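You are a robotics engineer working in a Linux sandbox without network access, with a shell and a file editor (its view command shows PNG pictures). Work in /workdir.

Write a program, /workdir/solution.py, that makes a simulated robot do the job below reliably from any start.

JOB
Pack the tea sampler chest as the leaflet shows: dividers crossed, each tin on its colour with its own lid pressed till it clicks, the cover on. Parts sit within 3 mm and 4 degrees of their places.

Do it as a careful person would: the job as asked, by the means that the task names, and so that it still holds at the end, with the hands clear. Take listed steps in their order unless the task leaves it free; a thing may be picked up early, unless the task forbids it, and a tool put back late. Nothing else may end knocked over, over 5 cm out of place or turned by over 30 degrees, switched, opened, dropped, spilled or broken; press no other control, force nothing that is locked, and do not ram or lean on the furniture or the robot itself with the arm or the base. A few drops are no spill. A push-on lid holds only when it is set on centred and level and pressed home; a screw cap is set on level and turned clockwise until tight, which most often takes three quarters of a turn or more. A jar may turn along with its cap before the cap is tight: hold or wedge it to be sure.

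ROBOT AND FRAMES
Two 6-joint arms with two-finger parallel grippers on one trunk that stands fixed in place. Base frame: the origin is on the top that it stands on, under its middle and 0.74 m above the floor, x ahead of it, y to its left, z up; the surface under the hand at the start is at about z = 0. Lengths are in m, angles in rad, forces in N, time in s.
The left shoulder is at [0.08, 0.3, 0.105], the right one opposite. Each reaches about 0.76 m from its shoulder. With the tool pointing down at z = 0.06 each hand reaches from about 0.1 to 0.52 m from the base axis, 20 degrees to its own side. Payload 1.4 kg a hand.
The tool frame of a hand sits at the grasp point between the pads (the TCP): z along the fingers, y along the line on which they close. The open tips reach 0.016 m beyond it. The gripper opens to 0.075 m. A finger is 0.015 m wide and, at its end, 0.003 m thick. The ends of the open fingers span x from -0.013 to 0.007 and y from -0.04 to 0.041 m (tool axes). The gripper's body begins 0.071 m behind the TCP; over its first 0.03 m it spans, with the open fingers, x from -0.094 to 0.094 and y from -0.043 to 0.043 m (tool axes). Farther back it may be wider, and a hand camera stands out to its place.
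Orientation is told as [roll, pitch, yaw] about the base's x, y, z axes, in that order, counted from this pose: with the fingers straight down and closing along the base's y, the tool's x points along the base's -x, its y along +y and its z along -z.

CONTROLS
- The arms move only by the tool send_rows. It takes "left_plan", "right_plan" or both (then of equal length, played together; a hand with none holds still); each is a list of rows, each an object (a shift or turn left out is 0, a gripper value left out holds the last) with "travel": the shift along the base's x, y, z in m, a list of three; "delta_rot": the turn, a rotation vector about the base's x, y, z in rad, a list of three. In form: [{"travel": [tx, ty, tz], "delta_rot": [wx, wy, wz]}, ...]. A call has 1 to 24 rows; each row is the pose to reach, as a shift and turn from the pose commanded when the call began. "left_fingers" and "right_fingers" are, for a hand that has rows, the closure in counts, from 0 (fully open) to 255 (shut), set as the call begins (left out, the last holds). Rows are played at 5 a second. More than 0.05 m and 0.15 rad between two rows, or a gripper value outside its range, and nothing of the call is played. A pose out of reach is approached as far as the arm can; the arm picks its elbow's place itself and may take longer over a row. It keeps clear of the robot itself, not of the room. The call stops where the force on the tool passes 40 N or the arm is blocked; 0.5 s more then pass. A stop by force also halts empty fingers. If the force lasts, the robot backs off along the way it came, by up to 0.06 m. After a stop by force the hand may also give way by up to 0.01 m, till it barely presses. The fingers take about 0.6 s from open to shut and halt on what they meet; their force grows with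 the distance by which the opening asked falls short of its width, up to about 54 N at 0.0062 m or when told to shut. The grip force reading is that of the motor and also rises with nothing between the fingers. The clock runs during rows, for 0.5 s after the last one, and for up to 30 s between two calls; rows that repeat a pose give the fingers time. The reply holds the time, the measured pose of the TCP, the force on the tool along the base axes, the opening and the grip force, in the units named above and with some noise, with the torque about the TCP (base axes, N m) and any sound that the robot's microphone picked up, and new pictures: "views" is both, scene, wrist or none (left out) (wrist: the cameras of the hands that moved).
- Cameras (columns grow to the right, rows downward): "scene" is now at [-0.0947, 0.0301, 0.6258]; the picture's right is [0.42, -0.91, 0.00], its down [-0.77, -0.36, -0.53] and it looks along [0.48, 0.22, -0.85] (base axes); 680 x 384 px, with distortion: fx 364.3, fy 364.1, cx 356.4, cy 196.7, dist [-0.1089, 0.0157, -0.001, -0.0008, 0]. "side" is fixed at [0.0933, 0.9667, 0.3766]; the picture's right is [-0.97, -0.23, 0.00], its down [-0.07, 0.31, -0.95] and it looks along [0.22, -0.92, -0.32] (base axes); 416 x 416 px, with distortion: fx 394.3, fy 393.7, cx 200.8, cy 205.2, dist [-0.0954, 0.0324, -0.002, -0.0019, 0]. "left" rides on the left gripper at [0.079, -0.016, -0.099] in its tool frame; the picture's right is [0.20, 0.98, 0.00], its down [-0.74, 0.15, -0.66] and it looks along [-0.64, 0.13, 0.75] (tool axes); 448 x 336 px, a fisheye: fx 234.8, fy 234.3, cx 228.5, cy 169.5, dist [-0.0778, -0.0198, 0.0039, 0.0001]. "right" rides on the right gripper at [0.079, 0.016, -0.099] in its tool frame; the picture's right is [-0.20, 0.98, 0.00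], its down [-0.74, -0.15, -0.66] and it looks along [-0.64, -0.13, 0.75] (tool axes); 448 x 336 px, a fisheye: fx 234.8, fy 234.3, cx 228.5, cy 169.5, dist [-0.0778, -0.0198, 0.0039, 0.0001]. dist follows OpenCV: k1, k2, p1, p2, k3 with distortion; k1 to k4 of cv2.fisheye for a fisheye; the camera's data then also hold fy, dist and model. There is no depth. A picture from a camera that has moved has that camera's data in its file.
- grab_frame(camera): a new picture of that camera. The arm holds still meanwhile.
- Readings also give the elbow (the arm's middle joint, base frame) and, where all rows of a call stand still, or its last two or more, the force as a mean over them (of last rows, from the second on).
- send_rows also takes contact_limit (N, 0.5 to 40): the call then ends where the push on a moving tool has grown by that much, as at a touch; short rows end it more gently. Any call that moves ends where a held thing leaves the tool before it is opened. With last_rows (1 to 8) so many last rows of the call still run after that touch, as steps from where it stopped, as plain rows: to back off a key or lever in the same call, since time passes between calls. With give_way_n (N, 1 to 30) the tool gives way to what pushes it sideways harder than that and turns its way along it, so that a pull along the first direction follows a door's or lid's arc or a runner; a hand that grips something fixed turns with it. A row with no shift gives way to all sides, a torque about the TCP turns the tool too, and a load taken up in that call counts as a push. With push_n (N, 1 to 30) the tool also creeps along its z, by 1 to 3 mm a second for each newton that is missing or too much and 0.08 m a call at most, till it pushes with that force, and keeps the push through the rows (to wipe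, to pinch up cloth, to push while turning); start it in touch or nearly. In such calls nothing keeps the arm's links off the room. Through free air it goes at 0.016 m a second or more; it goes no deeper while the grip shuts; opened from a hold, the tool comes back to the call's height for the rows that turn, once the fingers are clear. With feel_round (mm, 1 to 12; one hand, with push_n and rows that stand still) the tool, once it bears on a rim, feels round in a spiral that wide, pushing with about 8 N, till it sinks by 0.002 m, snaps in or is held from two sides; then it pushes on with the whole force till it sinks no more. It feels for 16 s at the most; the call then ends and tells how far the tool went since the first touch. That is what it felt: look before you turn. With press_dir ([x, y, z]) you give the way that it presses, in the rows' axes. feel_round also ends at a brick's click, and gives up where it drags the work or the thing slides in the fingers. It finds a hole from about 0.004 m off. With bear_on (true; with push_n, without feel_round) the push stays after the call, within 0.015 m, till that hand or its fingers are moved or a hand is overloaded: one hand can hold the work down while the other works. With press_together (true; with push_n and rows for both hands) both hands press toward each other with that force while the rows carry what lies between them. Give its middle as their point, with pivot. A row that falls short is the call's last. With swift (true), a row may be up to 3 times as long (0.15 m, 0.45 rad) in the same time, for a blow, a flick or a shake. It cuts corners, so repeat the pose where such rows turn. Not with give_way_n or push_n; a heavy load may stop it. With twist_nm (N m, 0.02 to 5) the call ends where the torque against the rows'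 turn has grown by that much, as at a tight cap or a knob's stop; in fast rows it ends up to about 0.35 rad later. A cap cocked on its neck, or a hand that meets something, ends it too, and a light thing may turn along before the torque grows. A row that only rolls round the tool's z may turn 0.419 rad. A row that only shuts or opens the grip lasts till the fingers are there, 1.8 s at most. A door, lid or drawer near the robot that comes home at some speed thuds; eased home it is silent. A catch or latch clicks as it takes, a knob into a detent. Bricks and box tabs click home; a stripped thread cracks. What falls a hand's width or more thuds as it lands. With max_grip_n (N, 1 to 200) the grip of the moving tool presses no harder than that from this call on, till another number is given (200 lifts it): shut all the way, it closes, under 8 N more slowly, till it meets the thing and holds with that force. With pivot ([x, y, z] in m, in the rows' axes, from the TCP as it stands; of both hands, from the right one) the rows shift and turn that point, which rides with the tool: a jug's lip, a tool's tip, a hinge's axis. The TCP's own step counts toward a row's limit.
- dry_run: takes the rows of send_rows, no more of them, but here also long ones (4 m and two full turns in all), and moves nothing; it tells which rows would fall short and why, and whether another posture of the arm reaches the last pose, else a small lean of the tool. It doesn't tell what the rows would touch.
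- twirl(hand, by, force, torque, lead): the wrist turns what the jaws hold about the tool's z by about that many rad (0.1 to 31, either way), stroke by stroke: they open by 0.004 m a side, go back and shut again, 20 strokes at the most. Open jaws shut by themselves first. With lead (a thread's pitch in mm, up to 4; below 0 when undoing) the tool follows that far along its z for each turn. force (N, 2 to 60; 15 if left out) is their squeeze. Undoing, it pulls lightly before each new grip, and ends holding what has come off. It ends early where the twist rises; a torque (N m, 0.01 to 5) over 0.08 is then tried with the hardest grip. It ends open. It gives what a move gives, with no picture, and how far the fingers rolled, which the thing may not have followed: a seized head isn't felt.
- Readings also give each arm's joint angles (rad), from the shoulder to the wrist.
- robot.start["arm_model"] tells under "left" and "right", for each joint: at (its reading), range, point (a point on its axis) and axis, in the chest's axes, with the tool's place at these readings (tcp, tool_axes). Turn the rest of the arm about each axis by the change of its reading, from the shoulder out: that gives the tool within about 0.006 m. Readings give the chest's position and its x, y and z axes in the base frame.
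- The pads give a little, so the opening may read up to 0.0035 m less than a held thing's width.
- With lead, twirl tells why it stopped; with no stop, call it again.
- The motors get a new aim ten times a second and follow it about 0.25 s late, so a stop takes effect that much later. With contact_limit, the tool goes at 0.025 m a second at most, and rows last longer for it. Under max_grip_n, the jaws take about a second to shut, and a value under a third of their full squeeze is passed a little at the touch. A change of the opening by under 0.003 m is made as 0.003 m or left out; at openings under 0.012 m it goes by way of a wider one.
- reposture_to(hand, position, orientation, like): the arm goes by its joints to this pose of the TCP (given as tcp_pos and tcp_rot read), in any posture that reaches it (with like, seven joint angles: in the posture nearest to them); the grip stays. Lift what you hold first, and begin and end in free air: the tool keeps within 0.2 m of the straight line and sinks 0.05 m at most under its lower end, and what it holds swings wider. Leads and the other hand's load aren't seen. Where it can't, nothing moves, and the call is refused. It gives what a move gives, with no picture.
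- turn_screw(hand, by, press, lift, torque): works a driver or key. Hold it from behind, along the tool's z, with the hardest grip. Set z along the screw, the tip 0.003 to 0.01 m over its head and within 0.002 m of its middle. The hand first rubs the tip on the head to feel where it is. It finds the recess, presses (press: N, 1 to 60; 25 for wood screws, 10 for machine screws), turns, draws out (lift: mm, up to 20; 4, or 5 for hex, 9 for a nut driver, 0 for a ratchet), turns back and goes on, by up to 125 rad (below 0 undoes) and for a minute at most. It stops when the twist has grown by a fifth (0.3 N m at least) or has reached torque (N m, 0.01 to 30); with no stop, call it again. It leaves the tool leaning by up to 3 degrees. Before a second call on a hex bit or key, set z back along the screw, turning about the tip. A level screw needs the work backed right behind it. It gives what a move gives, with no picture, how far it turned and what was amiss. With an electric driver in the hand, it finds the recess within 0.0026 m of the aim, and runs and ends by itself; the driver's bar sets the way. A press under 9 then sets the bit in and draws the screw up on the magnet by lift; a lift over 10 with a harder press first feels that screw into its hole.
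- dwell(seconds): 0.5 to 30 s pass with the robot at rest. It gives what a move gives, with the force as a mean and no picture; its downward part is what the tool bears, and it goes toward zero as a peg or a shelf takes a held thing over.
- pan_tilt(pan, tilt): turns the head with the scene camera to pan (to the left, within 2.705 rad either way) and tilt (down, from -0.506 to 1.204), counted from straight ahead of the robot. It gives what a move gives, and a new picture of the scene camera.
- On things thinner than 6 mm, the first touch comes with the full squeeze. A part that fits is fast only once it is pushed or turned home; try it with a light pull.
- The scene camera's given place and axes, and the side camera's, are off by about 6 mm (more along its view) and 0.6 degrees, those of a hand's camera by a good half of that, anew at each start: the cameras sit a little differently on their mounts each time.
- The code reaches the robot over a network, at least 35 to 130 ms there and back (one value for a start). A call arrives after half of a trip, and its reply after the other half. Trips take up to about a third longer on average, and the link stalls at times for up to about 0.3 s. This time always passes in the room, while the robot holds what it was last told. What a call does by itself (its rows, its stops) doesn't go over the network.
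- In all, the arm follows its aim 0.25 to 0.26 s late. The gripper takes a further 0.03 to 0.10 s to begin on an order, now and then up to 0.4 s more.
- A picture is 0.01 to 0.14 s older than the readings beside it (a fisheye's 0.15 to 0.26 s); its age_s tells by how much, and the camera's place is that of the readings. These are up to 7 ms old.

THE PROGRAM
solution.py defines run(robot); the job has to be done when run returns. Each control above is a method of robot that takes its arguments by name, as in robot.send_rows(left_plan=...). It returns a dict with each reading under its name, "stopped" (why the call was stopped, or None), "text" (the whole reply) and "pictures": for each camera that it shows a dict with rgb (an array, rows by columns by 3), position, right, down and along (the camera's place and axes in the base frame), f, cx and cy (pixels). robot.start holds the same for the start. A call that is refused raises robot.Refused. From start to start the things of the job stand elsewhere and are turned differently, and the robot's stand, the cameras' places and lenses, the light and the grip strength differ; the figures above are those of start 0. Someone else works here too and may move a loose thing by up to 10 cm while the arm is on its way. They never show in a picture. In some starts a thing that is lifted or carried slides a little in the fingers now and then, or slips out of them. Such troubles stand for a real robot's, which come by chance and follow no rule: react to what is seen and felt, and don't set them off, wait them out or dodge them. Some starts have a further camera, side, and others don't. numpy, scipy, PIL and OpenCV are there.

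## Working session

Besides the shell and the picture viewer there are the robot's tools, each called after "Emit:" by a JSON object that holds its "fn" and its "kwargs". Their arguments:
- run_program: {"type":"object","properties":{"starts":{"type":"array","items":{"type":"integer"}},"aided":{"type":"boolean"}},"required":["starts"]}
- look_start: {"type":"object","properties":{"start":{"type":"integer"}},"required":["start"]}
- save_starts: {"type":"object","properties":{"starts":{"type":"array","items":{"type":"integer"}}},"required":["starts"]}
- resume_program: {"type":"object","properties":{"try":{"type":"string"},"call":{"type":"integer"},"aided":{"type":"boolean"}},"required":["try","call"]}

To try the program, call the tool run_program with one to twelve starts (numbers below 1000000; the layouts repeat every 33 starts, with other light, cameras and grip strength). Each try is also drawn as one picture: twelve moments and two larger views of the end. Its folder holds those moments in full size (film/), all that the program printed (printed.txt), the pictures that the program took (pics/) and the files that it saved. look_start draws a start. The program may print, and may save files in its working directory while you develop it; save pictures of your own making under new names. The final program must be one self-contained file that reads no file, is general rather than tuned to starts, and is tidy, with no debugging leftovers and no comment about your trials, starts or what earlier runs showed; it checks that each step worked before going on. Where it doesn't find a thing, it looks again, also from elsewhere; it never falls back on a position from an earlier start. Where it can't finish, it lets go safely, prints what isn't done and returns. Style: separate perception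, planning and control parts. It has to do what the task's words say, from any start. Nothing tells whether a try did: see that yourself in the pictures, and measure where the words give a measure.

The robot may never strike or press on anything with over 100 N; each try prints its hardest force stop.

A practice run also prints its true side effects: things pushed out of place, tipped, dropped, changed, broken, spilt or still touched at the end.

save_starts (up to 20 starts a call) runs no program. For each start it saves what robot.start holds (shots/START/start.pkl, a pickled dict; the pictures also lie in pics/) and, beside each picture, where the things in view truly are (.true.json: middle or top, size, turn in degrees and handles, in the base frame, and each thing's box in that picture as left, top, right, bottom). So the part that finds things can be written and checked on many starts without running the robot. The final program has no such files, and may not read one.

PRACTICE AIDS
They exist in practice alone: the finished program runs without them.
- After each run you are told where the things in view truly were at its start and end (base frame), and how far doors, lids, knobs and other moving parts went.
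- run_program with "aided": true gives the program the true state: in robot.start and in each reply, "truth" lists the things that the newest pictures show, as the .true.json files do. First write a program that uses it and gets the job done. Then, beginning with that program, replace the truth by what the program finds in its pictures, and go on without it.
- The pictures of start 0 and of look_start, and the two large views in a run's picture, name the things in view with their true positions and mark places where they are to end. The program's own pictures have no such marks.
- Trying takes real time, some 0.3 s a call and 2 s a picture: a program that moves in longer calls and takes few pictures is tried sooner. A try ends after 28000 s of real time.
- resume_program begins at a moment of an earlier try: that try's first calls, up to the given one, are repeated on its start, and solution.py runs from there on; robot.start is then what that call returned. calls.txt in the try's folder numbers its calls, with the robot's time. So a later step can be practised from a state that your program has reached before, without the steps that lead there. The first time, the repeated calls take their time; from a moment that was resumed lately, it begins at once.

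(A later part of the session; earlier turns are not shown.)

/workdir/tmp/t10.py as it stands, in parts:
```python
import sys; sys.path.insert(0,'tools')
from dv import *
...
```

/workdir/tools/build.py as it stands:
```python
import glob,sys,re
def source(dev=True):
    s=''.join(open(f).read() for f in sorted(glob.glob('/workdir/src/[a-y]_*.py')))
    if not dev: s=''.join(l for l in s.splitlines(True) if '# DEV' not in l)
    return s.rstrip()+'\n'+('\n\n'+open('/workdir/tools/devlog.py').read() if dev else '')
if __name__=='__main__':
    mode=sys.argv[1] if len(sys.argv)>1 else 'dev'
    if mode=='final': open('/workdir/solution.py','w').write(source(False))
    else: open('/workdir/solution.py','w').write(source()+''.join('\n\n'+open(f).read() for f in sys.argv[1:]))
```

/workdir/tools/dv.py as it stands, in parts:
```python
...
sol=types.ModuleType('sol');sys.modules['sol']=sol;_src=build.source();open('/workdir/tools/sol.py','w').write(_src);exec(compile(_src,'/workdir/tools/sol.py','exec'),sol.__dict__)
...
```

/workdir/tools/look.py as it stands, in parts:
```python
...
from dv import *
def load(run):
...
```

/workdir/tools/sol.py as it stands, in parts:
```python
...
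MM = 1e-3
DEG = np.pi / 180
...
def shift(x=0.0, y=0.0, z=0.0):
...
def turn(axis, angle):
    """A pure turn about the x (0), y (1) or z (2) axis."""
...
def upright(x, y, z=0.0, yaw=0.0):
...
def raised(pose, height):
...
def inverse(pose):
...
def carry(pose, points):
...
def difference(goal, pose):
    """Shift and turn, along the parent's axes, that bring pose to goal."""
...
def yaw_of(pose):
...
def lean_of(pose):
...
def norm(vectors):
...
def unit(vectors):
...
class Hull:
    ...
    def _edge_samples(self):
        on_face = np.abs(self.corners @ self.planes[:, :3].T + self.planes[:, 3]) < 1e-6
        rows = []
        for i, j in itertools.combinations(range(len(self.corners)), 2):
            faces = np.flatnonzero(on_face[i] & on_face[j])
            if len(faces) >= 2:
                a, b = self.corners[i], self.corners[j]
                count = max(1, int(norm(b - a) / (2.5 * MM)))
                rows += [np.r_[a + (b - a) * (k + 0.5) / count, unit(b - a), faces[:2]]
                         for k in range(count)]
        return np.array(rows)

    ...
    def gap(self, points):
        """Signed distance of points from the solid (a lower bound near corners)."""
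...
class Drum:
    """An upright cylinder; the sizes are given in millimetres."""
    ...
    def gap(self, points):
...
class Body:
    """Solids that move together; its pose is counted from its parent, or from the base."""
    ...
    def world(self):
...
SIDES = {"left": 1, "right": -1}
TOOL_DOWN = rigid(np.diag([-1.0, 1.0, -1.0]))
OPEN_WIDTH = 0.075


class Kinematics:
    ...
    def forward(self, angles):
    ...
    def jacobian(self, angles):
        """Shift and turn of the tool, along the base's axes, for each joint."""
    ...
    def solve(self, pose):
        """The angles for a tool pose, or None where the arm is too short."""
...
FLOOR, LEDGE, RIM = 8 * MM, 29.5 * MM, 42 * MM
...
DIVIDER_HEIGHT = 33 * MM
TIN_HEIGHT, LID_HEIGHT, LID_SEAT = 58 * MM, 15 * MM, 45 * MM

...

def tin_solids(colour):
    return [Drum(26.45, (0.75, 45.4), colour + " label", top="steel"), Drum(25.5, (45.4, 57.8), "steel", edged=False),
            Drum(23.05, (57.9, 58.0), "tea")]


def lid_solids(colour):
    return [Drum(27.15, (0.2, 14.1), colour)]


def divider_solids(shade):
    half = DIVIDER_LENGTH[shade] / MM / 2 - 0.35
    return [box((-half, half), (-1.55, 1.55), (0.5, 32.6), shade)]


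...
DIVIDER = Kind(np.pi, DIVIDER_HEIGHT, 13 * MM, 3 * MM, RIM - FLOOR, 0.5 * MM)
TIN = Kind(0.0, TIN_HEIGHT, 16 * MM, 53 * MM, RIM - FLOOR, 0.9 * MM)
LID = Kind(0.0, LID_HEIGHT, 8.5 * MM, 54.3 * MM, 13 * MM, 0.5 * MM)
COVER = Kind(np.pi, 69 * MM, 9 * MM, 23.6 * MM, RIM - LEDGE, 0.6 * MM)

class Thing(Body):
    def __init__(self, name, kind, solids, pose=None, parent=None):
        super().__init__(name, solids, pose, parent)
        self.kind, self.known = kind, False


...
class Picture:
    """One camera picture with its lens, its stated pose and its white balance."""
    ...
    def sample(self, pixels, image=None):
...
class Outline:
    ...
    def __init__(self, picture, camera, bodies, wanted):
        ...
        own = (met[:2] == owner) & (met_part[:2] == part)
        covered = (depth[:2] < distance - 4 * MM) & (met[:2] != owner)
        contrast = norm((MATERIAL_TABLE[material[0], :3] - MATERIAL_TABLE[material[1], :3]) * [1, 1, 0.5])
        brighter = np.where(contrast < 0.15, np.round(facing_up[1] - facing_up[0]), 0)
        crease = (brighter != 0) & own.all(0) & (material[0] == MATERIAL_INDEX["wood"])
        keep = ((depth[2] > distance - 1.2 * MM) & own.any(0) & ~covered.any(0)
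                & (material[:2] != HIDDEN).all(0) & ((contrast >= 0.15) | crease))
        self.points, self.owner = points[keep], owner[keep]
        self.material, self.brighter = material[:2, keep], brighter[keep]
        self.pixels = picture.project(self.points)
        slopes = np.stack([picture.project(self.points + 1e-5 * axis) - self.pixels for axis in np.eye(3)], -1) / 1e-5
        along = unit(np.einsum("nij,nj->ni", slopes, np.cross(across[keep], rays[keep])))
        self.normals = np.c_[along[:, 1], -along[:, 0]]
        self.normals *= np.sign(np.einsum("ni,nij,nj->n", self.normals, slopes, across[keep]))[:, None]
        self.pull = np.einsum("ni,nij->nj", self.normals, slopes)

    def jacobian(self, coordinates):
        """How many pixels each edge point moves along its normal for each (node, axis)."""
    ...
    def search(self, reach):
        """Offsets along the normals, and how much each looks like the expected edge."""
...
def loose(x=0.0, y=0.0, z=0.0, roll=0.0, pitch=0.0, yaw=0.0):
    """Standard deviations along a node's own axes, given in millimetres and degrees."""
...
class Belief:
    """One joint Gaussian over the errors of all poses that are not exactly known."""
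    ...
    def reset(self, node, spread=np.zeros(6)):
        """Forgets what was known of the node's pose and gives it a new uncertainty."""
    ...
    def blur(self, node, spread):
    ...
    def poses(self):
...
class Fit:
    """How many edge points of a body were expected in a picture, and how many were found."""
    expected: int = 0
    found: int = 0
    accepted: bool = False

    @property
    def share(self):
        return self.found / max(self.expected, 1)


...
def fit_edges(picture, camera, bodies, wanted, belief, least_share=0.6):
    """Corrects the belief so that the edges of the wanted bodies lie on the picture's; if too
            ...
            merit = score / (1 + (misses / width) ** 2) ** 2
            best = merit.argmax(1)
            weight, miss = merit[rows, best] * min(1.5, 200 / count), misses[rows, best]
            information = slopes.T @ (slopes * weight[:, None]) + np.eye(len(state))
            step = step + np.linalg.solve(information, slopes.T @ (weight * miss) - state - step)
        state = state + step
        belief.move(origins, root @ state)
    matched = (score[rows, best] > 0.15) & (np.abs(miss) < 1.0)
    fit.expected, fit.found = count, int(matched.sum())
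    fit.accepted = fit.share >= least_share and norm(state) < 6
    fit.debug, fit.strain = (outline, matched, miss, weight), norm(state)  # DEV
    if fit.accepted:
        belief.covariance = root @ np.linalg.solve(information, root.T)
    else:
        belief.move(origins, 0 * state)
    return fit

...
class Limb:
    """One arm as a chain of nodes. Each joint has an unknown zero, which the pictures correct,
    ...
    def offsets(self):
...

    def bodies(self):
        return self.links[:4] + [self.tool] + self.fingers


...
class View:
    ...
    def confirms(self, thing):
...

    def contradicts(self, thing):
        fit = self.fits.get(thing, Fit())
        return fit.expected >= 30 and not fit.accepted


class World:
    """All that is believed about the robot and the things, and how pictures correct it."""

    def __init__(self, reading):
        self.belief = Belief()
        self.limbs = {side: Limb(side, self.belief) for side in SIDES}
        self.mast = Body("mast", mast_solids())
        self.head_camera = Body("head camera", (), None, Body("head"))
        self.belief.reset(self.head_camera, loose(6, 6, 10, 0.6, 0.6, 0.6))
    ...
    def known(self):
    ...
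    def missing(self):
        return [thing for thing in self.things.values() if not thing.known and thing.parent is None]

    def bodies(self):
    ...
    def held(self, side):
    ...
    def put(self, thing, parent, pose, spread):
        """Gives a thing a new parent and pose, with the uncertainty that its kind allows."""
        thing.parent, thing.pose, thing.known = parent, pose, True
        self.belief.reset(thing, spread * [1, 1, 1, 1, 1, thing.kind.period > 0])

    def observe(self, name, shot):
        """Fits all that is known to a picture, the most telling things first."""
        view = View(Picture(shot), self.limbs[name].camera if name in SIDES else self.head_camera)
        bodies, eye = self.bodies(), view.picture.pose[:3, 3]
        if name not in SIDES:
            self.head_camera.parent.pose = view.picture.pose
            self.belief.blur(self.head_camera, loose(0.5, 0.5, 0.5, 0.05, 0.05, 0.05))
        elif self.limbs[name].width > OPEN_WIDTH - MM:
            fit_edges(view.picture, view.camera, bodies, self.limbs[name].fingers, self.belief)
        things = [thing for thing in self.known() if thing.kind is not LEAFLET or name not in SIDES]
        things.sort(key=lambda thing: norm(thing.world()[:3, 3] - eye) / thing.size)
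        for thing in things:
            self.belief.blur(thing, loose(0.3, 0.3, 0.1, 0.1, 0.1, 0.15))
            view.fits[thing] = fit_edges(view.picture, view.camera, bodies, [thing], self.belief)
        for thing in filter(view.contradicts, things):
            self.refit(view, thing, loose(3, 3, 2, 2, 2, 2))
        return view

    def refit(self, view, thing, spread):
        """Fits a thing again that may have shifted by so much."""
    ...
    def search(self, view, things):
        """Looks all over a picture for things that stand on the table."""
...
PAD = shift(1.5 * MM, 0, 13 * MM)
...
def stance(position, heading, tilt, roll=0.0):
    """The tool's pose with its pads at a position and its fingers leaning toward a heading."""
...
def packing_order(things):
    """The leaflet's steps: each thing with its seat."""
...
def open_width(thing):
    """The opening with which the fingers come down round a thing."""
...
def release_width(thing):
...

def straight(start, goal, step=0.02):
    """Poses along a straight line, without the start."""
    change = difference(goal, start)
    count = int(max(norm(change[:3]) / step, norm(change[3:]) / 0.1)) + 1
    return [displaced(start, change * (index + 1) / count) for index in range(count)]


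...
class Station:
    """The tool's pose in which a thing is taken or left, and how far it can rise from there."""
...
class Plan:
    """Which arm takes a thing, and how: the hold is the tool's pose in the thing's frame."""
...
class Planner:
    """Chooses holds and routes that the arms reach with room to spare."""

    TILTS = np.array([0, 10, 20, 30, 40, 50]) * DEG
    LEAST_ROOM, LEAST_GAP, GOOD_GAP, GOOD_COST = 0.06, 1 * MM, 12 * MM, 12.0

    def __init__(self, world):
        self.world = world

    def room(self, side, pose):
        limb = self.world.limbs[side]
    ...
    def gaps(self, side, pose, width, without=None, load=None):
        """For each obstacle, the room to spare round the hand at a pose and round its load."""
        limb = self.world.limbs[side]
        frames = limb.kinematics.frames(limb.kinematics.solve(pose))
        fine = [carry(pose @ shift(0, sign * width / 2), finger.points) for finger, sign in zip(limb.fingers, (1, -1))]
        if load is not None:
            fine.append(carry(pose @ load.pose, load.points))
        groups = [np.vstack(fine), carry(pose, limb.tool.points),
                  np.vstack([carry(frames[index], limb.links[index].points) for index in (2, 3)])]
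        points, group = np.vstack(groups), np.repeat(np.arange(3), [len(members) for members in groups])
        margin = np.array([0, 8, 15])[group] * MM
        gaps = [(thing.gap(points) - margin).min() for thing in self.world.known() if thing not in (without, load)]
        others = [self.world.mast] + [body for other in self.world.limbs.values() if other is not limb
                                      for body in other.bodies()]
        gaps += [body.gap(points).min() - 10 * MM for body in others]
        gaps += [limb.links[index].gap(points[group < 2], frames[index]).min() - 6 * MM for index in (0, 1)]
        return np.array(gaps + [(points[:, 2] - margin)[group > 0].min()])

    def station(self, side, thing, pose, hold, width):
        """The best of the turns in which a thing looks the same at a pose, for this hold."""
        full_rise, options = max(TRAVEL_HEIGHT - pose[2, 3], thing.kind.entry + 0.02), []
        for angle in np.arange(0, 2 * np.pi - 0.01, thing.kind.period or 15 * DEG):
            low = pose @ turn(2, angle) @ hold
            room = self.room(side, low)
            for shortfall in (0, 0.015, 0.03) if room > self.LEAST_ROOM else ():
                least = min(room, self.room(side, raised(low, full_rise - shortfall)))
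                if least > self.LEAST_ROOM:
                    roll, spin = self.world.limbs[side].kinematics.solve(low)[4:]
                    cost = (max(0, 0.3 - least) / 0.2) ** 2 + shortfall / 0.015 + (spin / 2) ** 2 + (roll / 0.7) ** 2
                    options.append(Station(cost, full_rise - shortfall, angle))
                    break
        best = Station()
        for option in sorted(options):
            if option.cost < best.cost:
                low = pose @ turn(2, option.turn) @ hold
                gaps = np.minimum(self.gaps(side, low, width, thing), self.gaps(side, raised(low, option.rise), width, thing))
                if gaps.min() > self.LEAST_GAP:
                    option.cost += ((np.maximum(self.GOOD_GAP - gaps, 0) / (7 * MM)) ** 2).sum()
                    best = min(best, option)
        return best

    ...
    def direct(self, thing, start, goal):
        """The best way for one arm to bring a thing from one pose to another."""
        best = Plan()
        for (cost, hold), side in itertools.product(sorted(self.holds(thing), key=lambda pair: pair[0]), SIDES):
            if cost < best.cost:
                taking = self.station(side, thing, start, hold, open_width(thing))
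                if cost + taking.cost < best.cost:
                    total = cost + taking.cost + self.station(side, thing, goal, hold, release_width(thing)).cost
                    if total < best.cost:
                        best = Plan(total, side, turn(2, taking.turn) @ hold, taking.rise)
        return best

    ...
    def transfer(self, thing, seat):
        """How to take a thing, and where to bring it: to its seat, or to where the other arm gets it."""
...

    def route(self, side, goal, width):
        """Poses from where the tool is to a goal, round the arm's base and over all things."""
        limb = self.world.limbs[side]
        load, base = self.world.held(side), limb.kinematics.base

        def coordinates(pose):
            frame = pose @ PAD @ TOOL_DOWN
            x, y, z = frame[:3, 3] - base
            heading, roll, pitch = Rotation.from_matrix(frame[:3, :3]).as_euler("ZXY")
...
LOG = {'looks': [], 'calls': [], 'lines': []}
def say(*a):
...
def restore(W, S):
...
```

View /workdir/tmp/m.png

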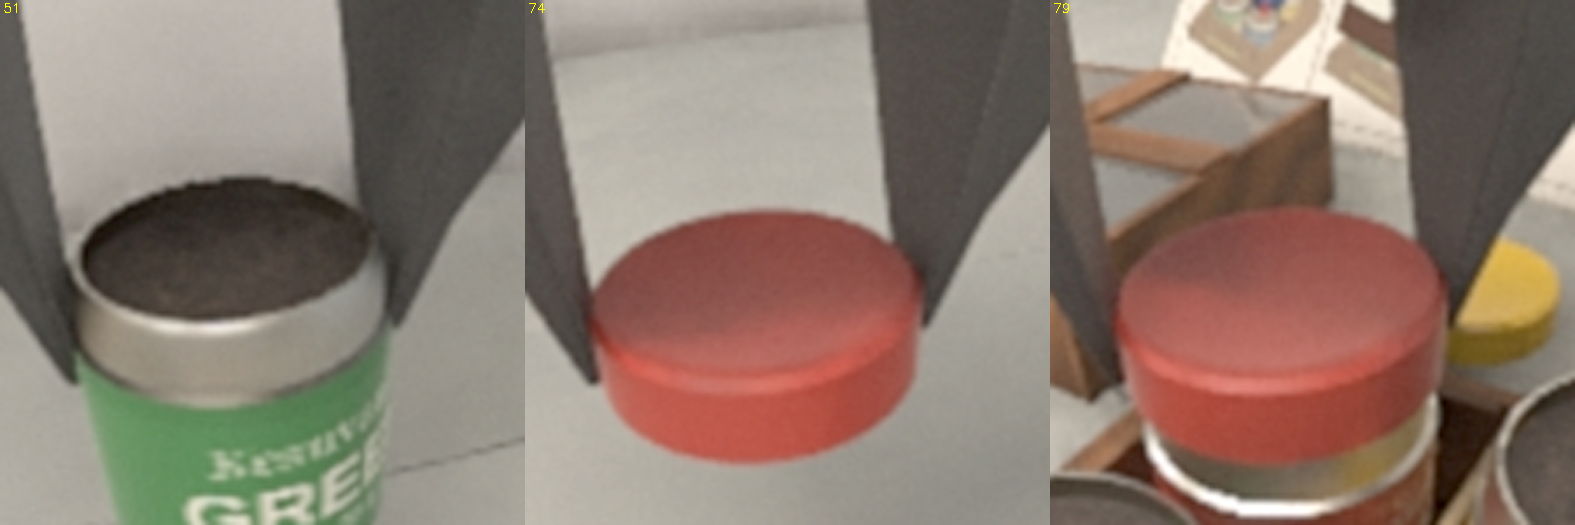

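```bash
cd /workdir; cat > tmp/fitround.py <<'E'
import sys; sys.path[:0]=['tools','tmp']
from look import *
Ls=[load(r) for r in sys.argv[1:]]
P={'lid':np.array([27.5,0.2,13.0,25.7,15.0]),'tin':np.array([27.,.5,45.4,23.5,58.,26.5])}
def mk(p,kind):
    if kind=='lid': return lambda c:[Drum(p[0],(p[1],p[2]),c),Drum(p[3],(p[2],p[4]),c)]
    return lambda c:[Drum(p[0],(p[1],p[2]),c+' label',top='steel'),Drum(25.5,(p[2],p[4]-.8),'steel',edged=False),Drum(p[3],(p[4]-.1,p[4]),'tea')]
for it in range(3):
    sol.lid_solids=mk(P['lid'],'lid');sol.tin_solids=mk(P['tin'],'tin')
    H={k:np.zeros((7,7)) for k in P};g={k:np.zeros(7) for k in P};st={k:[] for k in P}
    for L in Ls:
      W=World(L['start'])
      for name,shot,before,call,after in L['looks'][::2]:
        if name=='scene': continue
        restore(W,after);pic=Picture(shot);cam=W.limbs[name].camera
        for t in W.known():
            kind=t.name.split()[-1]
            if kind not in P or norm(t.world()[:3,3]-cam.world()[:3,3])>.22: continue
            B=Belief();B.reset(t,loose(2,2,2,2,2,0));f=fit_edges(pic,cam,W.bodies(),[t],B,.7)
            if not f.accepted or f.found<70: continue
            o,m,miss,w=f.debug;V=inverse(cam.world())@t.world();loc=carry(inverse(V),o.points)/MM;p=P[kind]
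            r=norm(loc[:,:2]);rad=np.c_[unit(loc[:,:2]),0*r]@V[:3,:3].T;dr=(o.pull*rad).sum(1)*MM;dz=o.pull@V[:3,2]*MM
            top=np.abs(r-p[3])<.01;low=~top&(np.abs(loc[:,2]-p[1])<.01);mid=~top&(np.abs(loc[:,2]-p[2])<.01)
            lum=lambda s:np.log(pic.sample((o.pixels+s*2*o.normals)[None])[0].mean(1)+5)
            J=np.c_[dr*~top,dz*low,dz*mid,dr*top,dz*top,dr*low,np.clip(lum(1)-lum(-1),-1,1)]
            A=o.jacobian(B.coordinates)*loose(2,2,2,2,2,0)[:5];w=w*m
            K=np.linalg.inv(A.T@(A*w[:,None])+np.eye(5)*.02);JA=J.T@(A*w[:,None])
            H[kind]+=J.T@(J*w[:,None])-JA@K@JA.T;g[kind]+=J.T@(w*miss)-JA@K@(A.T@(w*miss));st[kind].append((f.share,np.sqrt((w*miss**2).sum()/w.sum())))
    for k in P:
        free=[1,2,3,5,6];d=np.zeros(7);d[free]=np.linalg.solve(H[k][np.ix_(free,free)]+np.eye(5)*.5,g[k][free])
        print(it,k,len(st[k]),np.mean(st[k],0).round(3),'d',d,'sd',np.sqrt(np.diag(np.linalg.inv(H[k][np.ix_(free,free)]+np.eye(5)*.5)))*.3)
        free=[1,2,3];d=np.linalg.solve(H[k][np.ix_(free,free)]+np.eye(3)*.5,g[k][free]);P[k][free]+=d;print('   ',P[k])
E
python3 tmp/fitround.py 012
```

```text
0 lid 11 [0.9  0.21] d [ 0.   -0.23 -0.46  0.04  0.   -0.07 -0.2 ] sd [0.17 0.24 0.06 0.1  0.05]
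    [27.5   0.07 12.54 25.73 15.  ]
0 tin 28 [0.81 0.22] d [ 0.    0.15  0.19 -0.09  0.    0.11 -0.09] sd [0.06 0.03 0.02 0.05 0.01]
    [27.    0.55 45.55 23.37 58.   26.5 ]
1 lid 11 [0.88 0.21] d [ 0.   -0.26 -0.22  0.05  0.   -0.12 -0.17] sd [0.25 0.31 0.06 0.17 0.05]
    [27.5  -0.   12.33 25.81 15.  ]
1 tin 28 [0.81 0.21] d [ 0.    0.17  0.15 -0.08  0.    0.03 -0.05] sd [0.07 0.03 0.02 0.06 0.01]
    [27.    0.69 45.68 23.26 58.   26.5 ]
2 lid 10 [0.89 0.2 ] d [ 0.   -0.01 -0.16  0.05  0.   -0.04 -0.18] sd [0.14 0.25 0.05 0.09 0.05]
    [27.5   0.06 12.17 25.88 15.  ]
2 tin 28 [0.82 0.2 ] d [ 0.    0.09  0.13 -0.03  0.   -0.   -0.05] sd [0.06 0.02 0.02 0.05 0.02]
    [27.    0.77 45.79 23.2  58.   26.5 ]
```

```bash
cd /workdir; sed -i 's/free=\[1,2,3\];d=/free=[0,2,3] if k=="tin" else [1,2,3];d=/; s/free=\[1,2,3,5,6\]/free=[0,2,3,5,6]/; s/27.5,0.2,13.0,25.7/27.5,0.0,12.1,25.9/; s/27.,.5,45.4,23.5/27.,.5,45.7,23.2/' tmp/fitround.py; python3 tmp/fitround.py 012
```

```text
0 lid 11 [0.88 0.2 ] d [-0.03  0.   -0.04  0.09  0.   -0.1  -0.14] sd [0.15 0.32 0.16 0.12 0.05]
    [27.5   0.04 12.07 26.04 15.  ]
0 tin 28 [0.82 0.2 ] d [ 0.19  0.    0.04  0.14  0.   -0.01 -0.06] sd [0.03 0.02 0.03 0.04 0.02]
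    [27.15  0.5  45.73 23.27 58.   26.5 ]
1 lid 11 [0.88 0.2 ] d [-0.01  0.   -0.33  0.08  0.   -0.02 -0.12] sd [0.15 0.39 0.16 0.06 0.05]
    [27.5   0.02 11.71 26.15 15.  ]
1 tin 29 [0.81 0.2 ] d [ 0.14  0.    0.08  0.1   0.   -0.07 -0.04] sd [0.03 0.03 0.03 0.04 0.02]
    [27.27  0.5  45.79 23.32 58.   26.5 ]
2 lid 12 [0.86 0.2 ] d [ 0.04  0.    0.    0.06  0.    0.01 -0.14] sd [0.14 0.42 0.16 0.07 0.05]
    [27.5   0.02 11.71 26.17 15.  ]
2 tin 29 [0.81 0.19] d [ 0.06  0.    0.09  0.06  0.   -0.05 -0.04] sd [0.03 0.03 0.03 0.05 0.02]
    [27.31  0.5  45.86 23.34 58.   26.5 ]
```

```bash
cd /workdir; cat > tools/ed.py <<'E'
def sub(f,a,b):
    f='/workdir/src/'+{'a':'a_geometry','b':'b_models','c':'c_vision','d':'d_world','e':'e_planning','f':'f_control','g':'g_task'}[f]+'.py'
    s=open(f).read(); assert s.count(a)==1,(f,a,s.count(a)); open(f,'w').write(s.replace(a,b))
def cut(f,a,b,new):
    f='/workdir/src/'+{'a':'a_geometry','b':'b_models','c':'c_vision','d':'d_world','e':'e_planning','f':'f_control','g':'g_task'}[f]+'.py'
    s=open(f).read(); assert s.count(a)==1,(f,a,s.count(a)); i=s.index(a); j=s.index(b,i+len(a)) if b else len(s); open(f,'w').write(s[:i]+new+s[j:])
E
cd tools; python3 - <<'E'
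from ed import *
cut('b','def tin_solids','def divider_solids','''def tin_solids(colour):
    return [Drum(27.1, (0.6, 45.8), colour + " label", top="steel"), Drum(25.5, (45.8, 57.2), "steel", edged=False),
            Drum(23.25, (57.9, 58.0), "tea")]


def lid_solids(colour):
    return [Drum(27.5, (0.0, 12.0), colour), Drum(26.0, (12.0, 15.0), colour)]


''')
sub('b','58 * MM, 15 * MM, 45 * MM','58 * MM, 15 * MM, 48 * MM')
sub('b','8.5 * MM, 54.3 * MM, 13 * MM, 0.5 * MM','8.5 * MM, 55 * MM, TIN_HEIGHT - LID_SEAT, 0.6 * MM')
sub('b','16 * MM, 53 * MM, RIM - FLOOR, 0.9 * MM','16 * MM, 54 * MM, RIM - FLOOR, 1.0 * MM')
sub('b','9 * MM, 23.6 * MM,','9 * MM, 24 * MM,')
sub('b','self.kind, self.known = kind, False','self.kind, self.known, self.lost = kind, False, False')
sub('b','''OPEN_WIDTH = 0.075
''','''OPEN_WIDTH = 0.075
REST = {"left": (1.3, -0.15, 0.1, -0.45, 0, 0), "right": (0, -0.75, 0.55, -0.35, 0, 0)}
''')
sub('a',"count = max(1, int(norm(b - a) / (2.5 * MM)))","count = max(2, int(norm(b - a) / (2.5 * MM)))")

# fits count weak edges for less
sub('c','''        self.material, self.brighter = material[:2, keep], brighter[keep]
''','''        self.material, self.brighter = material[:2, keep], brighter[keep]
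        self.plainness = np.clip(contrast[keep] / 0.55, 0.5, 1) ** 2
''')
sub('c','''    """How many edge points of a body were expected in a picture, and how many were found."""
    expected: int = 0
    found: int = 0
''','''    """How many edge points of a body were expected in a picture, and how many were found;
    faint edges count for less."""
    expected: float = 0.0
    found: float = 0.0
''')
sub('c',"fit.expected, fit.found = count, int(matched.sum())","fit.expected, fit.found = outline.plainness.sum(), outline.plainness[matched].sum()")

cut('d','    def contradicts(self, thing):','class World','''    def doubts(self, thing):
        fit = self.fits.get(thing, Fit())
        return fit.expected >= 20 and not fit.accepted

    def refutes(self, thing):
        fit = self.fits.get(thing, Fit())
        return fit.expected >= 50 and fit.share < 0.35


''')
sub('d','''        return [thing for thing in self.things.values() if not thing.known and thing.parent is None]
''','''        return [thing for thing in self.things.values() if thing.parent is None and (thing.lost or not thing.known)]
''')
sub('d',"thing.parent, thing.pose, thing.known = parent, pose, True","thing.parent, thing.pose, thing.known, thing.lost = parent, pose, True, False")
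sub('d',"elif self.limbs[name].width > OPEN_WIDTH - MM:","elif self.held(name) is None and self.limbs[name].width > 0.02:")
sub('d','''        for thing in filter(view.contradicts, things):
            self.refit(view, thing, loose(3, 3, 2, 2, 2, 2))
        return view
''','''        for thing in things:
            if view.doubts(thing):
                self.refit(view, thing, loose(3, 3, 2, 2, 2, 2))
            thing.lost = view.refutes(thing) or (thing.lost and not view.confirms(thing))
        return view
''')

cut('e','        others = [self.world.mast] + [body for other','        gaps += [limb.links','''        gaps += [body.gap(points, place).min() - 10 * MM for body, place in self.surroundings[side]]
''')
sub('e','''        self.world = world

    def room''','''        self.world, self.failures, self.surroundings = world, [], {}
        for side, other in zip(SIDES, reversed(SIDES)):
            limb = world.limbs[other]
            frames = limb.kinematics.frames(REST[other])
            self.surroundings[side] = [(world.mast, np.eye(4)), *zip(limb.links[:4], frames),
                                       *((body, frames[-1]) for body in [limb.tool] + limb.fingers)]

    def avoid(self, side, pose):
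        """Makes tool poses like this one, in which something went wrong, cost more."""
        self.failures.append((side, pose))

    def reluctance(self, side, pose):
        changes = [difference(pose, failed) for other, failed in self.failures if other == side]
        return sum(4 * max(0, 1 - norm(change[:3]) / 0.03) * max(0, 1 - norm(change[3:]) / 0.5) for change in changes)

    def room''')
sub('e','''    """Chooses holds and routes that the arms reach with room to spare."""''','''    """Chooses holds and routes that an arm reaches with room to spare while the other one rests."""''')
sub('e','''                    options.append(Station(cost, full''','''                    options.append(Station(cost + self.reluctance(side, low), full''')
sub('e','''    def route(self''','''    def pressing(self, lid):
        """Which arm presses a lid, and how: with shut fingertips, best right under the wrist."""
        best, top = Plan(), carry(lid.world(), [0, 0, LID_HEIGHT + 3.5 * MM])
        for side, tilt in itertools.product(SIDES, np.arange(10, 51, 5) * DEG):
            x, y, _ = top - self.world.limbs[side].kinematics.base
            pose = stance(top, np.arctan2(y, x), tilt)
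            cost = (tilt / (10 * DEG) - 1) ** 2 + 0.5 * self.world.limbs[side].rests() + self.reluctance(side, pose)
            if (cost < best.cost and min(self.room(side, pose), self.room(side, raised(pose, 0.025))) > 0.15
                    and self.gaps(side, raised(pose, 0.01), 0.0).min() > self.LEAST_GAP):
                best = Plan(cost, side, inverse(lid.world()) @ pose, 0.025)
        return best

    def route(self''')
sub('d','''    def bodies(self):
        return self.links''','''    def rests(self):
        return np.abs(self.angles() - REST[self.side]).max() < 0.1

    def bodies(self):
        return self.links''')
sub('e','''                    total = cost + taking.cost + self''','''                    total = cost + taking.cost + 0.3 * self.world.limbs[side].rests()
                    total += self''')
E
cd ..; cat > src/f_control.py <<'E'
# ======================================================================================
# Control: moving the arms
# ======================================================================================

class Setback(Exception):
    """A step did not work out."""


class Arm:
    """Moves one arm to true poses, allowing for the friction and the play in its joints."""

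    LAG = np.array([4.5, 11, 8, 7, 6.5, 6.5]) * 1e-3
    STIFFNESS = np.array([70.0, 70.0, 70.0, 8.0, 8.0, 8.0])
    STILL = 1e-3

    def __init__(self, robot, world, side):
        self.robot, self.world, self.side, self.limb = robot, world, side, world.limbs[side]
        self.kinematics = self.limb.kinematics
        self.command, self.sag, self.heard = self.limb.read, np.zeros(6), ""

    def pose(self):
        return self.limb.tool.world()

    def rows(self, commands):
        origin = self.kinematics.forward(self.command)
        steps = [difference(self.kinematics.forward(command), origin) for command in commands]
        return {self.side + "_plan": [{"travel": step[:3].tolist(), "delta_rot": step[3:].tolist()} for step in steps]}

    def send(self, commands, **options):
        """Plays joint commands as rows."""
        for first in range(0, len(commands), 24):
            part = commands[first:first + 24]
            try:
                reply = self.robot.send_rows(**self.rows(part), **options)
            except self.robot.Refused as refusal:
                raise Setback(f"a move was refused: {refusal}") from refusal
            self.world.follow(reply)
            self.command, self.heard = part[-1], self.heard + str(reply.get("heard", ""))
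            if reply["stopped"]:
                self.command = self.limb.read
                raise Setback(reply["stopped"])
        return reply

    def commands(self, poses):
        """Joint commands that lead the tool through poses, and the way that each joint moves last."""
        angles, way, commands = self.limb.angles(), np.zeros(6), [self.command]
        for pose in poses:
            target = self.kinematics.solve(pose)
            if target is None:
                raise Setback(f"a pose is out of the {self.side} arm's reach")
            moves = np.abs(target - angles) > self.STILL
            way, angles = np.where(moves, np.sign(target - angles), way), np.where(moves, target, angles)
            ahead = target - self.limb.offsets() + self.sag + way * (self.LAG + Limb.PLAY)
            commands.append(np.where(moves, ahead, commands[-1]))
        return commands[1:], way

    def reaches(self, poses):
        """Whether the robot would let the tool go through these poses."""
        commands = self.commands(poses)[0]
        reply = self.robot.dry_run(**self.rows(commands[::-1 - len(commands) // 24][::-1]))
        say('      dry', reply['text'][:150]) if self.side + " hand would fall short" in reply else None  # DEV
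        return self.side + " hand would fall short" not in reply

    def follow(self, poses, free=True, **options):
        """Moves through poses; in free air it learns how far the joints sag."""
        commands, way = self.commands(poses)
        reply = self.send(commands + commands[-1:], **options)
        if free:
            surprise = self.command - self.limb.read - way * self.LAG - self.sag
            if np.abs(surprise).max() > 0.06:
                self.command = self.command - surprise
                raise Setback(f"the {self.side} arm fell short")
            self.sag += 0.4 * np.abs(way) * surprise
        return reply

    def line(self, goal, step=0.02, **options):
        return self.follow(straight(self.pose(), goal, step), **options)

    def home(self, goal, point, tolerance):
        """Comes down on a goal again and again, until a point of the tool is close enough to it."""
        for attempt in range(8):
            miss = carry(goal, point) - carry(self.pose(), point)
            say('    home', attempt, miss / MM)  # DEV
            if norm(miss * [1, 1, 0.4]) < tolerance * (1 + 0.15 * attempt):
                return
            above = raised(goal, 4 * MM)
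            self.follow(straight(self.pose(), above) + straight(above, goal, 2.1 * MM))

    def wait(self, rows=1, **options):
        return self.send([self.command] * rows, **options)

    def fingers(self, width):
        """The option that sets the opening."""
        return {self.side + "_fingers": int(round(255 * (1 - width / OPEN_WIDTH)))}

    def push(self, point, force):
        """Bears straight down with a point of the tool, by bending each joint's spring as far as
        that takes. Returns the force that is read."""
        lever = self.pose()[:3, :3] @ point
        load = np.array([0, 0, -force])
        torques = self.kinematics.jacobian(self.limb.angles()).T @ np.r_[load, np.cross(lever, load)]
        target = self.limb.read + self.sag + torques / self.STIFFNESS
        count = int(np.abs(target - self.command).max() / 0.04) + 1
        commands = [self.command + (target - self.command) * (index + 1) / count for index in range(count)]
        return self.send(commands + [target])[self.side + "_ft_force"][2]


E
cat > src/g_task.py <<'E'
# ======================================================================================
# Control: the job
# ======================================================================================

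HEAD_AT_WORK = (0.1, 0.98)
# Places to look from: an arm, its angles, and the head's pan and tilt.
LOOKOUTS = [("right", REST["right"], HEAD_AT_WORK),
            ("right", (0.6, -0.3, 0.25, -0.45, 0, 0), (-0.45, 1.1)),
            ("left", (-0.3, -0.5, 0.5, -0.3, 0, 1.7), (0.6, 1.1)),
            ("right", (0.0, -0.5, 0.5, -0.3, 0, -1.7), (-0.8, 1.1)),
            ("right", (0.8, -0.4, 0.4, -0.3, 0, 1.3), (0.0, 1.2)),
            ("left", (-0.8, -0.4, 0.4, -0.3, 0, -1.3), (0.3, 0.8))]
NUDGES = np.array([(0, 0), (0, 0), (1, 0), (-1, 0), (0, 1), (0, -1)]) * MM
PLACE_TOLERANCE, TRIES = 2.1 * MM, 6


class Packer:
    """Does the leaflet's steps one by one, and checks each of them in the pictures."""

    def __init__(self, robot):
        self.robot, self.world = robot, World(robot.start)
        self.planner = Planner(self.world)
        self.arms = {side: Arm(robot, self.world, side) for side in SIDES}
        self.steps = packing_order(self.world.things)
        self.clicked, self.head = set(), None

    # ---- Looking ----

    def see(self, reply, cameras):
        """Takes in a reply's pictures; returns the view of the last one."""
        for camera in cameras:
            view = self.world.observe(camera, reply["pictures"][camera])
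            self.world.search(view, self.world.missing())
        return view

    def look(self, arm, scene=False):
        return self.see(arm.wait(views="both" if scene else "wrist"), ["scene"] * scene + [arm.side])

    def aim_head(self, direction):
        reply = self.robot.pan_tilt(pan=direction[0], tilt=direction[1])
        self.head = direction
        self.world.follow(reply)
        self.see(reply, ["scene"])

    def survey(self, wanted):
        """Looks from one place after another until the wanted things are found."""
        for side, angles, direction in LOOKOUTS:
            arm = self.use(side)
            self.travel(arm, arm.kinematics.forward(angles), OPEN_WIDTH)
            self.aim_head(direction)
            if set(wanted) & set(self.world.missing()) and angles[5]:
                self.look(arm)
            say('  survey', [thing.name for thing in self.world.missing()])  # DEV
            if not set(wanted) & set(self.world.missing()):
                break
        if self.head != HEAD_AT_WORK:
            self.aim_head(HEAD_AT_WORK)

    # ---- Moving ----

    def travel(self, arm, goal, width=None):
        route = self.planner.route(arm.side, goal, max(arm.limb.width, width or 0))
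        if route is None or not arm.reaches(route):
            self.planner.avoid(arm.side, goal)
            raise Setback(f"the {arm.side} arm has no free way")
        arm.follow(route, **({} if width is None else arm.fingers(width)))

    def rest(self, arm):
        if not arm.limb.rests():
            self.travel(arm, arm.kinematics.forward(REST[arm.side]))

    def use(self, side):
        """The arm on one side, once the other one is out of its way."""
        for other in SIDES.keys() - {side}:
            self.rest(self.arms[other])
        return self.arms[side]

    # ---- Taking and putting ----

    def take(self, arm, thing, plan):
        """Picks a thing up; returns False if it is no longer where the plan expected it."""
        planned = thing.world() @ plan.hold
        self.travel(arm, raised(planned, plan.rise), open_width(thing))
        if not self.look(arm, scene=True).confirms(thing):
            thing.lost = True
            self.planner.avoid(arm.side, planned)
            raise Setback(f"the {thing.name} is not to be seen under the hand")
        goal = thing.world() @ plan.hold
        if (norm(difference(goal, planned)[:3]) > 0.03 or self.planner.room(arm.side, goal) < 0.02
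                or self.planner.gaps(arm.side, goal, arm.limb.width, thing).min() < 0):
            return False
        ready = raised(goal, thing.kind.grip_depth + 0.012)
        descent = straight(arm.pose(), ready) + straight(ready, raised(goal, MM), 0.008)
        if not arm.reaches(descent):
            self.planner.avoid(arm.side, goal)
            raise Setback(f"the {arm.side} arm cannot get down to the {thing.name}")
        arm.follow(descent, free=False)
        if not self.look(arm).confirms(thing) or norm(difference(thing.world() @ plan.hold, arm.pose())[:3]) > 7 * MM:
            raise Setback(f"the fingers did not get round the {thing.name}")
        arm.home(thing.world() @ plan.hold, PAD[:3, 3], 1.4 * MM)
        say('  grip miss', difference(thing.world() @ plan.hold, arm.pose()) / [MM, MM, MM, DEG, DEG, DEG])  # DEV
        arm.wait(4, **arm.fingers(0))
        if abs(arm.limb.width + MM - thing.kind.grip_width) > 2.5 * MM:
            arm.wait(3, **arm.fingers(open_width(thing)))
            raise Setback(f"the fingers did not close on the {thing.name}")
        self.world.grasp(thing, arm.side, plan.hold)
        arm.line(raised(arm.pose(), plan.rise), 0.012, free=False)
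        self.check_load(arm, thing)
        return True

    def check_load(self, arm, thing, scene=False):
        view = self.look(arm, scene)
        if view.doubts(thing) and not self.world.refit(view, thing, loose(6, 6, 6, 4, 8, 4)) and view.refutes(thing):
            raise Setback(f"the {thing.name} is not in the hand")
        return view

    def put(self, arm, thing, seat):
        """Brings the held thing to a seat and lets it go there."""
        target = self.bring(arm, thing, seat)
        if seat.parent is None:
            arm.line(carrying(thing, target, 0.01))
            self.check_load(arm, thing)
        elif not any(self.insert(arm, thing, target, nudge) for nudge in NUDGES):
            raise Setback(f"the {thing.name} does not go in")
        if seat.parent is None or thing.kind is TIN:
            arm.home(carrying(thing, target, 3 * MM), thing.pose[:3, 3], 0.7 * MM if seat.parent else 3 * MM)
            arm.line(raised(arm.pose(), -offset(thing, target)[2] - MM), 2.1 * MM, free=False)
        say('  down', offset(thing, target) / [MM, MM, MM, DEG, DEG, DEG])  # DEV
        self.world.release(thing, target)
        arm.wait(3, **arm.fingers(release_width(thing)))
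        arm.line(raised(arm.pose(), thing.kind.grip_depth + 0.025), 0.01, free=False)
        self.look(arm)
        say('  left', offset(thing, target) / [MM, MM, MM, DEG, DEG, DEG], thing.lost)  # DEV

    def bring(self, arm, thing, seat):
        """Carries the held thing over a seat, and follows the seat if that has been moved."""
        for _ in range(4):
            station = self.planner.station(arm.side, thing, seat.world(), inverse(thing.pose), release_width(thing))
            if np.isinf(station.cost):
                break
            target = Body("target", (), turn(2, station.turn), seat)
            self.travel(arm, carrying(thing, target, station.rise))
            self.check_load(arm, thing, scene=True)
            if seat.parent is not None and self.world.things["chest"].lost:
                break
            if norm(offset(thing, target)[:2]) < 0.025:
                return target
        raise Setback(f"the {thing.name} cannot be brought to its seat")

    def insert(self, arm, thing, target, nudge):
        """Aims the held thing just over its seat and lowers it; returns False if it snags."""
        kind, aim = thing.kind, Body("aim", (), shift(*nudge), target)
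        arm.line(carrying(thing, aim, kind.entry + 9 * MM))
        self.check_load(arm, thing)
        for attempt in range(4):
            arm.home(carrying(thing, aim, kind.entry + 3 * MM), thing.pose[:3, 3], kind.play)
            before = offset(thing, aim)
            self.check_load(arm, thing)
            say('  aim', before[:3] / MM, offset(thing, aim) / [MM, MM, MM, DEG, DEG, DEG])  # DEV
            if norm(offset(thing, aim)[:2]) < kind.play * (1.4 + 0.3 * attempt):
                break
        for height in (kind.entry - 8 * MM, 4 * MM if kind is TIN else -3 * MM):
            arm.line(raised(arm.pose(), height - offset(thing, aim)[2]), 4 * MM, free=False)
            say('  lower', round(height / MM), offset(thing, aim) / [MM, MM, MM, DEG, DEG, DEG])  # DEV
            if offset(thing, aim)[2] > max(height, -MM) + 3.5 * MM:
                arm.line(raised(arm.pose(), kind.entry + 9 * MM - offset(thing, aim)[2]), 8 * MM, free=False)
                return False
        return True

    def press(self, lid):
        """Presses a lid that lies on its tin, harder and harder, until it clicks."""
        plan, tips = self.planner.pressing(lid), np.array([1.5, 0, 15.5]) * MM
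        if plan.side is None:
            raise Setback(f"no arm can press the {lid.name}")
        arm = self.use(plan.side)
        self.travel(arm, raised(lid.world() @ plan.hold, plan.rise), 0.0)
        if not self.look(arm).confirms(lid):
            raise Setback(f"the {lid.name} is not to be seen on its tin")
        arm.home(raised(lid.world() @ plan.hold, 4 * MM), tips, 1.0 * MM)
        arm.line(raised(lid.world() @ plan.hold, -2 * MM), 2.1 * MM, free=False)
        arm.heard, asked, felt = "", 4.0, 0.0
        while "snap" not in arm.heard and felt < 33 and asked < 55:
            asked += 4
            felt = arm.push(tips, asked)
            say('  push', asked, LOG['calls'][-1][2][arm.side + '_ft_force'], carry(inverse(lid.world()) @ arm.pose(), tips) / MM)  # DEV
        if "snap" in arm.heard:
            self.clicked.add(lid)
        arm.push(tips, 0.0)
        arm.line(raised(arm.pose(), plan.rise), 0.01, free=False)
        self.world.belief.blur(lid.parent, loose(1, 1))
        self.look(arm)
        say('  pressed', lid in self.clicked, offset(lid.parent, dict(self.steps)[lid.parent])[:3] / MM, lid.pose[:3, 3] / MM)  # DEV

    # ---- The job ----

    def seated(self, thing, seat):
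        return thing.parent is seat.parent and not thing.lost and norm(offset(thing, seat)[:3]) < PLACE_TOLERANCE

    def undone(self):
        return [(thing, seat) for thing, seat in self.steps
                if not self.seated(thing, seat) or (thing.kind is LID and thing not in self.clicked)]

    def do_step(self, thing, seat):
        if self.seated(thing, seat):
            return self.press(thing)
        if {thing, thing.parent, self.world.things["chest"]} & set(self.world.missing()):
            self.survey([thing, thing.parent, self.world.things["chest"]])
        plan, target = self.planner.transfer(thing, seat)
        if plan.side is None:
            raise Setback(f"no arm can move the {thing.name}")
        say(thing.name, plan.side, round(180 - lean_of(plan.hold) / DEG), round(plan.cost, 1), target.name)  # DEV
        arm = self.use(plan.side)
        if self.take(arm, thing, plan):
            self.put(arm, thing, target)

    def run(self):
        self.see(self.robot.start, ["scene"])
        self.survey(self.world.things.values())
        tries = dict.fromkeys(self.world.things.values(), 0)
        while self.undone():
            thing, seat = self.undone()[0]
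            tries[thing] += 1
            if tries[thing] > TRIES:
                break
            self.do_step(thing, seat)
        for arm in self.arms.values():
            self.rest(arm)


def run(robot):
    Packer(robot).run()
E
cd tools; python3 - <<'E'
from ed import *
sub('e','''def straight(start''','''def carrying(thing, target, height):
    """The tool's pose that holds the thing in its hand at a height over a target."""
    return raised(target.world() @ inverse(thing.pose), height)


def offset(thing, target):
    """How far a thing is from a target, along the base's axes."""
    return difference(thing.world(), target.world())


def straight(start''')
sub('d','''    def observe(self''','''    def grasp(self, thing, side, hold):
        """The fingers have closed on a thing, and have centred it between them."""
        tool = self.limbs[side].tool
        pose = inverse(tool.world()) @ thing.world()
        self.put(thing, tool, shift(y=-(pose @ hold)[1, 3]) @ pose, loose(1, 1, 0.7, 1, 1, 1))

    def release(self, thing, target):
        """A thing is let go at a target, on which it comes to rest level."""
        pose, support = inverse(target.world()) @ thing.world(), target.parent.parent
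        if thing.kind is DIVIDER:
            pose, spread = np.eye(4), loose(0.7, 0.3, 0.2, 0.7, 0.1, 0.2)
        elif thing.kind is LID and support is not None:
            pose, spread = np.eye(4), loose(0.3, 0.3, 0.7, 0.5, 0.5)
            self.belief.blur(support, loose(1, 1))
        else:
            pose, spread = upright(*pose[:2, 3], 0, yaw_of(pose)), loose(1, 1, 0, 0, 0, 1)
        self.put(thing, support, target.parent.pose @ target.pose @ pose, spread)

    def observe(self''')
E
cd ..; python3 tools/build.py; python3 tmp/p1.py 30
```

```text
30 5s ddL10/3 pdL10/2 rtR20/3 ytR20/3 gtR20/3 btR20/4 rlR20/1 ylL20/1 glL20/1 blR20/1 ccL20/1
```

Emit:
{"fn": "run_program", "kwargs": {"starts": [30,1], "aided": true}}

```text
start 30: the program ran to its end; ended at 216 s after 145 calls; force stops 0; side effects: none; picture: runs/014_start30/film.png
truly, at the start (base frame, m): sampler chest middle [0.31, 0.046, 0.021], turned -88.0 degrees; dark divider middle [0.202, 0.259, 0.025], turned -74.0 degrees; pale divider middle [0.252, 0.273, 0.025], turned -74.0 degrees; red tea tin middle [0.425, -0.125, 0.029], turned -147.0 degrees; yellow tea tin middle [0.292, -0.315, 0.029], turned -3.0 degrees; green tea tin middle [0.505, -0.311, 0.029], turned -154.0 degrees; blue tea tin middle [0.312, -0.113, 0.029], turned -140.0 degrees; chest cover middle [0.424, 0.252, 0.035], turned -86.0 degrees; red tin lid middle [0.207, -0.21, 0.008], turned 150.0 degrees; yellow tin lid middle [0.455, 0.094, 0.008], turned 119.0 degrees; green tin lid middle [0.144, 0.083, 0.008], turned -87.0 degrees; blue tin lid middle [0.092, -0.087, 0.008], turned -158.0 degrees; divider block middle [0.227, 0.266, 0.01], turned -74.0 degrees; leaflet middle [0.637,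 0.123, 0.133], turned -96.0 degrees
truly, at the end (base frame, m): sampler chest middle [0.31, 0.046, 0.021], turned -88.0 degrees; dark divider middle [0.309, 0.047, 0.025], turned -88.0 degrees; pale divider middle [0.309, 0.047, 0.025], turned 2.0 degrees; red tea tin middle [0.339, 0.078, 0.037], turned -116.0 degrees; yellow tea tin middle [0.344, 0.012, 0.037], turned 74.0 degrees; green tea tin middle [0.505, -0.311, 0.029], turned -154.0 degrees; blue tea tin middle [0.312, -0.113, 0.029], turned -140.0 degrees; chest cover middle [0.424, 0.252, 0.035], turned -86.0 degrees; red tin lid middle [0.207, -0.21, 0.008], turned 150.0 degrees; yellow tin lid middle [0.455, 0.094, 0.008], turned 119.0 degrees; green tin lid middle [0.144, 0.083, 0.008], turned -87.0 degrees; blue tin lid middle [0.092, -0.087, 0.008], turned -158.0 degrees; divider block middle [0.223, 0.265, 0.01], turned -74.0 degrees; leaflet middle [0.637, 0.123, 0.133], turned -96.0 degrees
Traceback (most recent call last):
  File "solution.py", line 1623, in run
    try: _run(Recorder(robot))
         ~~~~^^^^^^^^^^^^^^^^^
  File "solution.py", line 1575, in run
    Packer(robot).run()
    ~~~~~~~~~~~~~~~~~^^
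  File "solution.py", line 1569, in run
    self.do_step(thing, seat)
    ~~~~~~~~~~~~^^^^^^^^^^^^^
  File "solution.py", line 1554, in do_step
    raise Setback(f"no arm can move the {thing.name}")
<run_path>.Setback: no arm can move the dark divider

calls 145 looks 42 cpu 20 t 216.2

start 1: the program ran to its end; ended at 24 s after 12 calls; force stops 0; side effects: none; picture: runs/014_start1/film.png
truly, at the start (base frame, m): sampler chest middle [0.398, 0.083, 0.021], turned -92.0 degrees; dark divider middle [0.198, 0.288, 0.025], turned -70.0 degrees; pale divider middle [0.247, 0.306, 0.025], turned -70.0 degrees; red tea tin middle [0.222, 0.169, 0.029], turned -162.0 degrees; yellow tea tin middle [0.267, -0.217, 0.029], turned 11.0 degrees; green tea tin middle [0.172, -0.029, 0.029], turned -14.0 degrees; blue tea tin middle [0.098, -0.171, 0.029], turned 172.0 degrees; chest cover middle [0.383, 0.311, 0.035], turned -101.0 degrees; red tin lid middle [0.37, -0.112, 0.008], turned -28.0 degrees; yellow tin lid middle [0.357, -0.346, 0.008], turned -55.0 degrees; green tin lid middle [0.402, -0.252, 0.008], turned -137.0 degrees; blue tin lid middle [0.523, -0.133, 0.008], turned -132.0 degrees; divider block middle [0.223, 0.297, 0.01], turned -70.0 degrees; leaflet middle [0.63, 0.161, 0.133], turned -85.0 degrees
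truly, at the end (base frame, m): sampler chest middle [0.398, 0.083, 0.021], turned -92.0 degrees; dark divider middle [0.198, 0.288, 0.025], turned -70.0 degrees; pale divider middle [0.247, 0.306, 0.025], turned -70.0 degrees; red tea tin middle [0.222, 0.169, 0.029], turned -162.0 degrees; yellow tea tin middle [0.267, -0.217, 0.029], turned 11.0 degrees; green tea tin middle [0.172, -0.029, 0.029], turned -14.0 degrees; blue tea tin middle [0.098, -0.171, 0.029], turned 172.0 degrees; chest cover middle [0.383, 0.311, 0.035], turned -101.0 degrees; red tin lid middle [0.37, -0.112, 0.008], turned -28.0 degrees; yellow tin lid middle [0.357, -0.346, 0.008], turned -55.0 degrees; green tin lid middle [0.402, -0.252, 0.008], turned -137.0 degrees; blue tin lid middle [0.523, -0.133, 0.008], turned -132.0 degrees; divider block middle [0.223, 0.297, 0.01], turned -70.0 degrees; leaflet middle [0.63, 0.161, 0.133], turned -85.0 degrees
ecent call last):
  File "solution.py", line 1623, in run
    try: _run(Recorder(robot))
         ~~~~^^^^^^^^^^^^^^^^^
  File "solution.py", line 1575, in run
    Packer(robot).run()
    ~~~~~~~~~~~~~~~~~^^
  File "solution.py", line 1569, in run
    self.do_step(thing, seat)
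    ~~~~~~~~~~~~^^^^^^^^^^^^^
  File "solution.py", line 1557, in do_step
    if self.take(arm, thing, plan):
       ~~~~~~~~~^^^^^^^^^^^^^^^^^^
  File "solution.py", line 1443, in take
    raise Setback(f"the fingers did not get round the {thing.name}")
<run_path>.Setback: the fingers did not get round the dark divider

calls 12 looks 5 cpu 6 t 23.7
```

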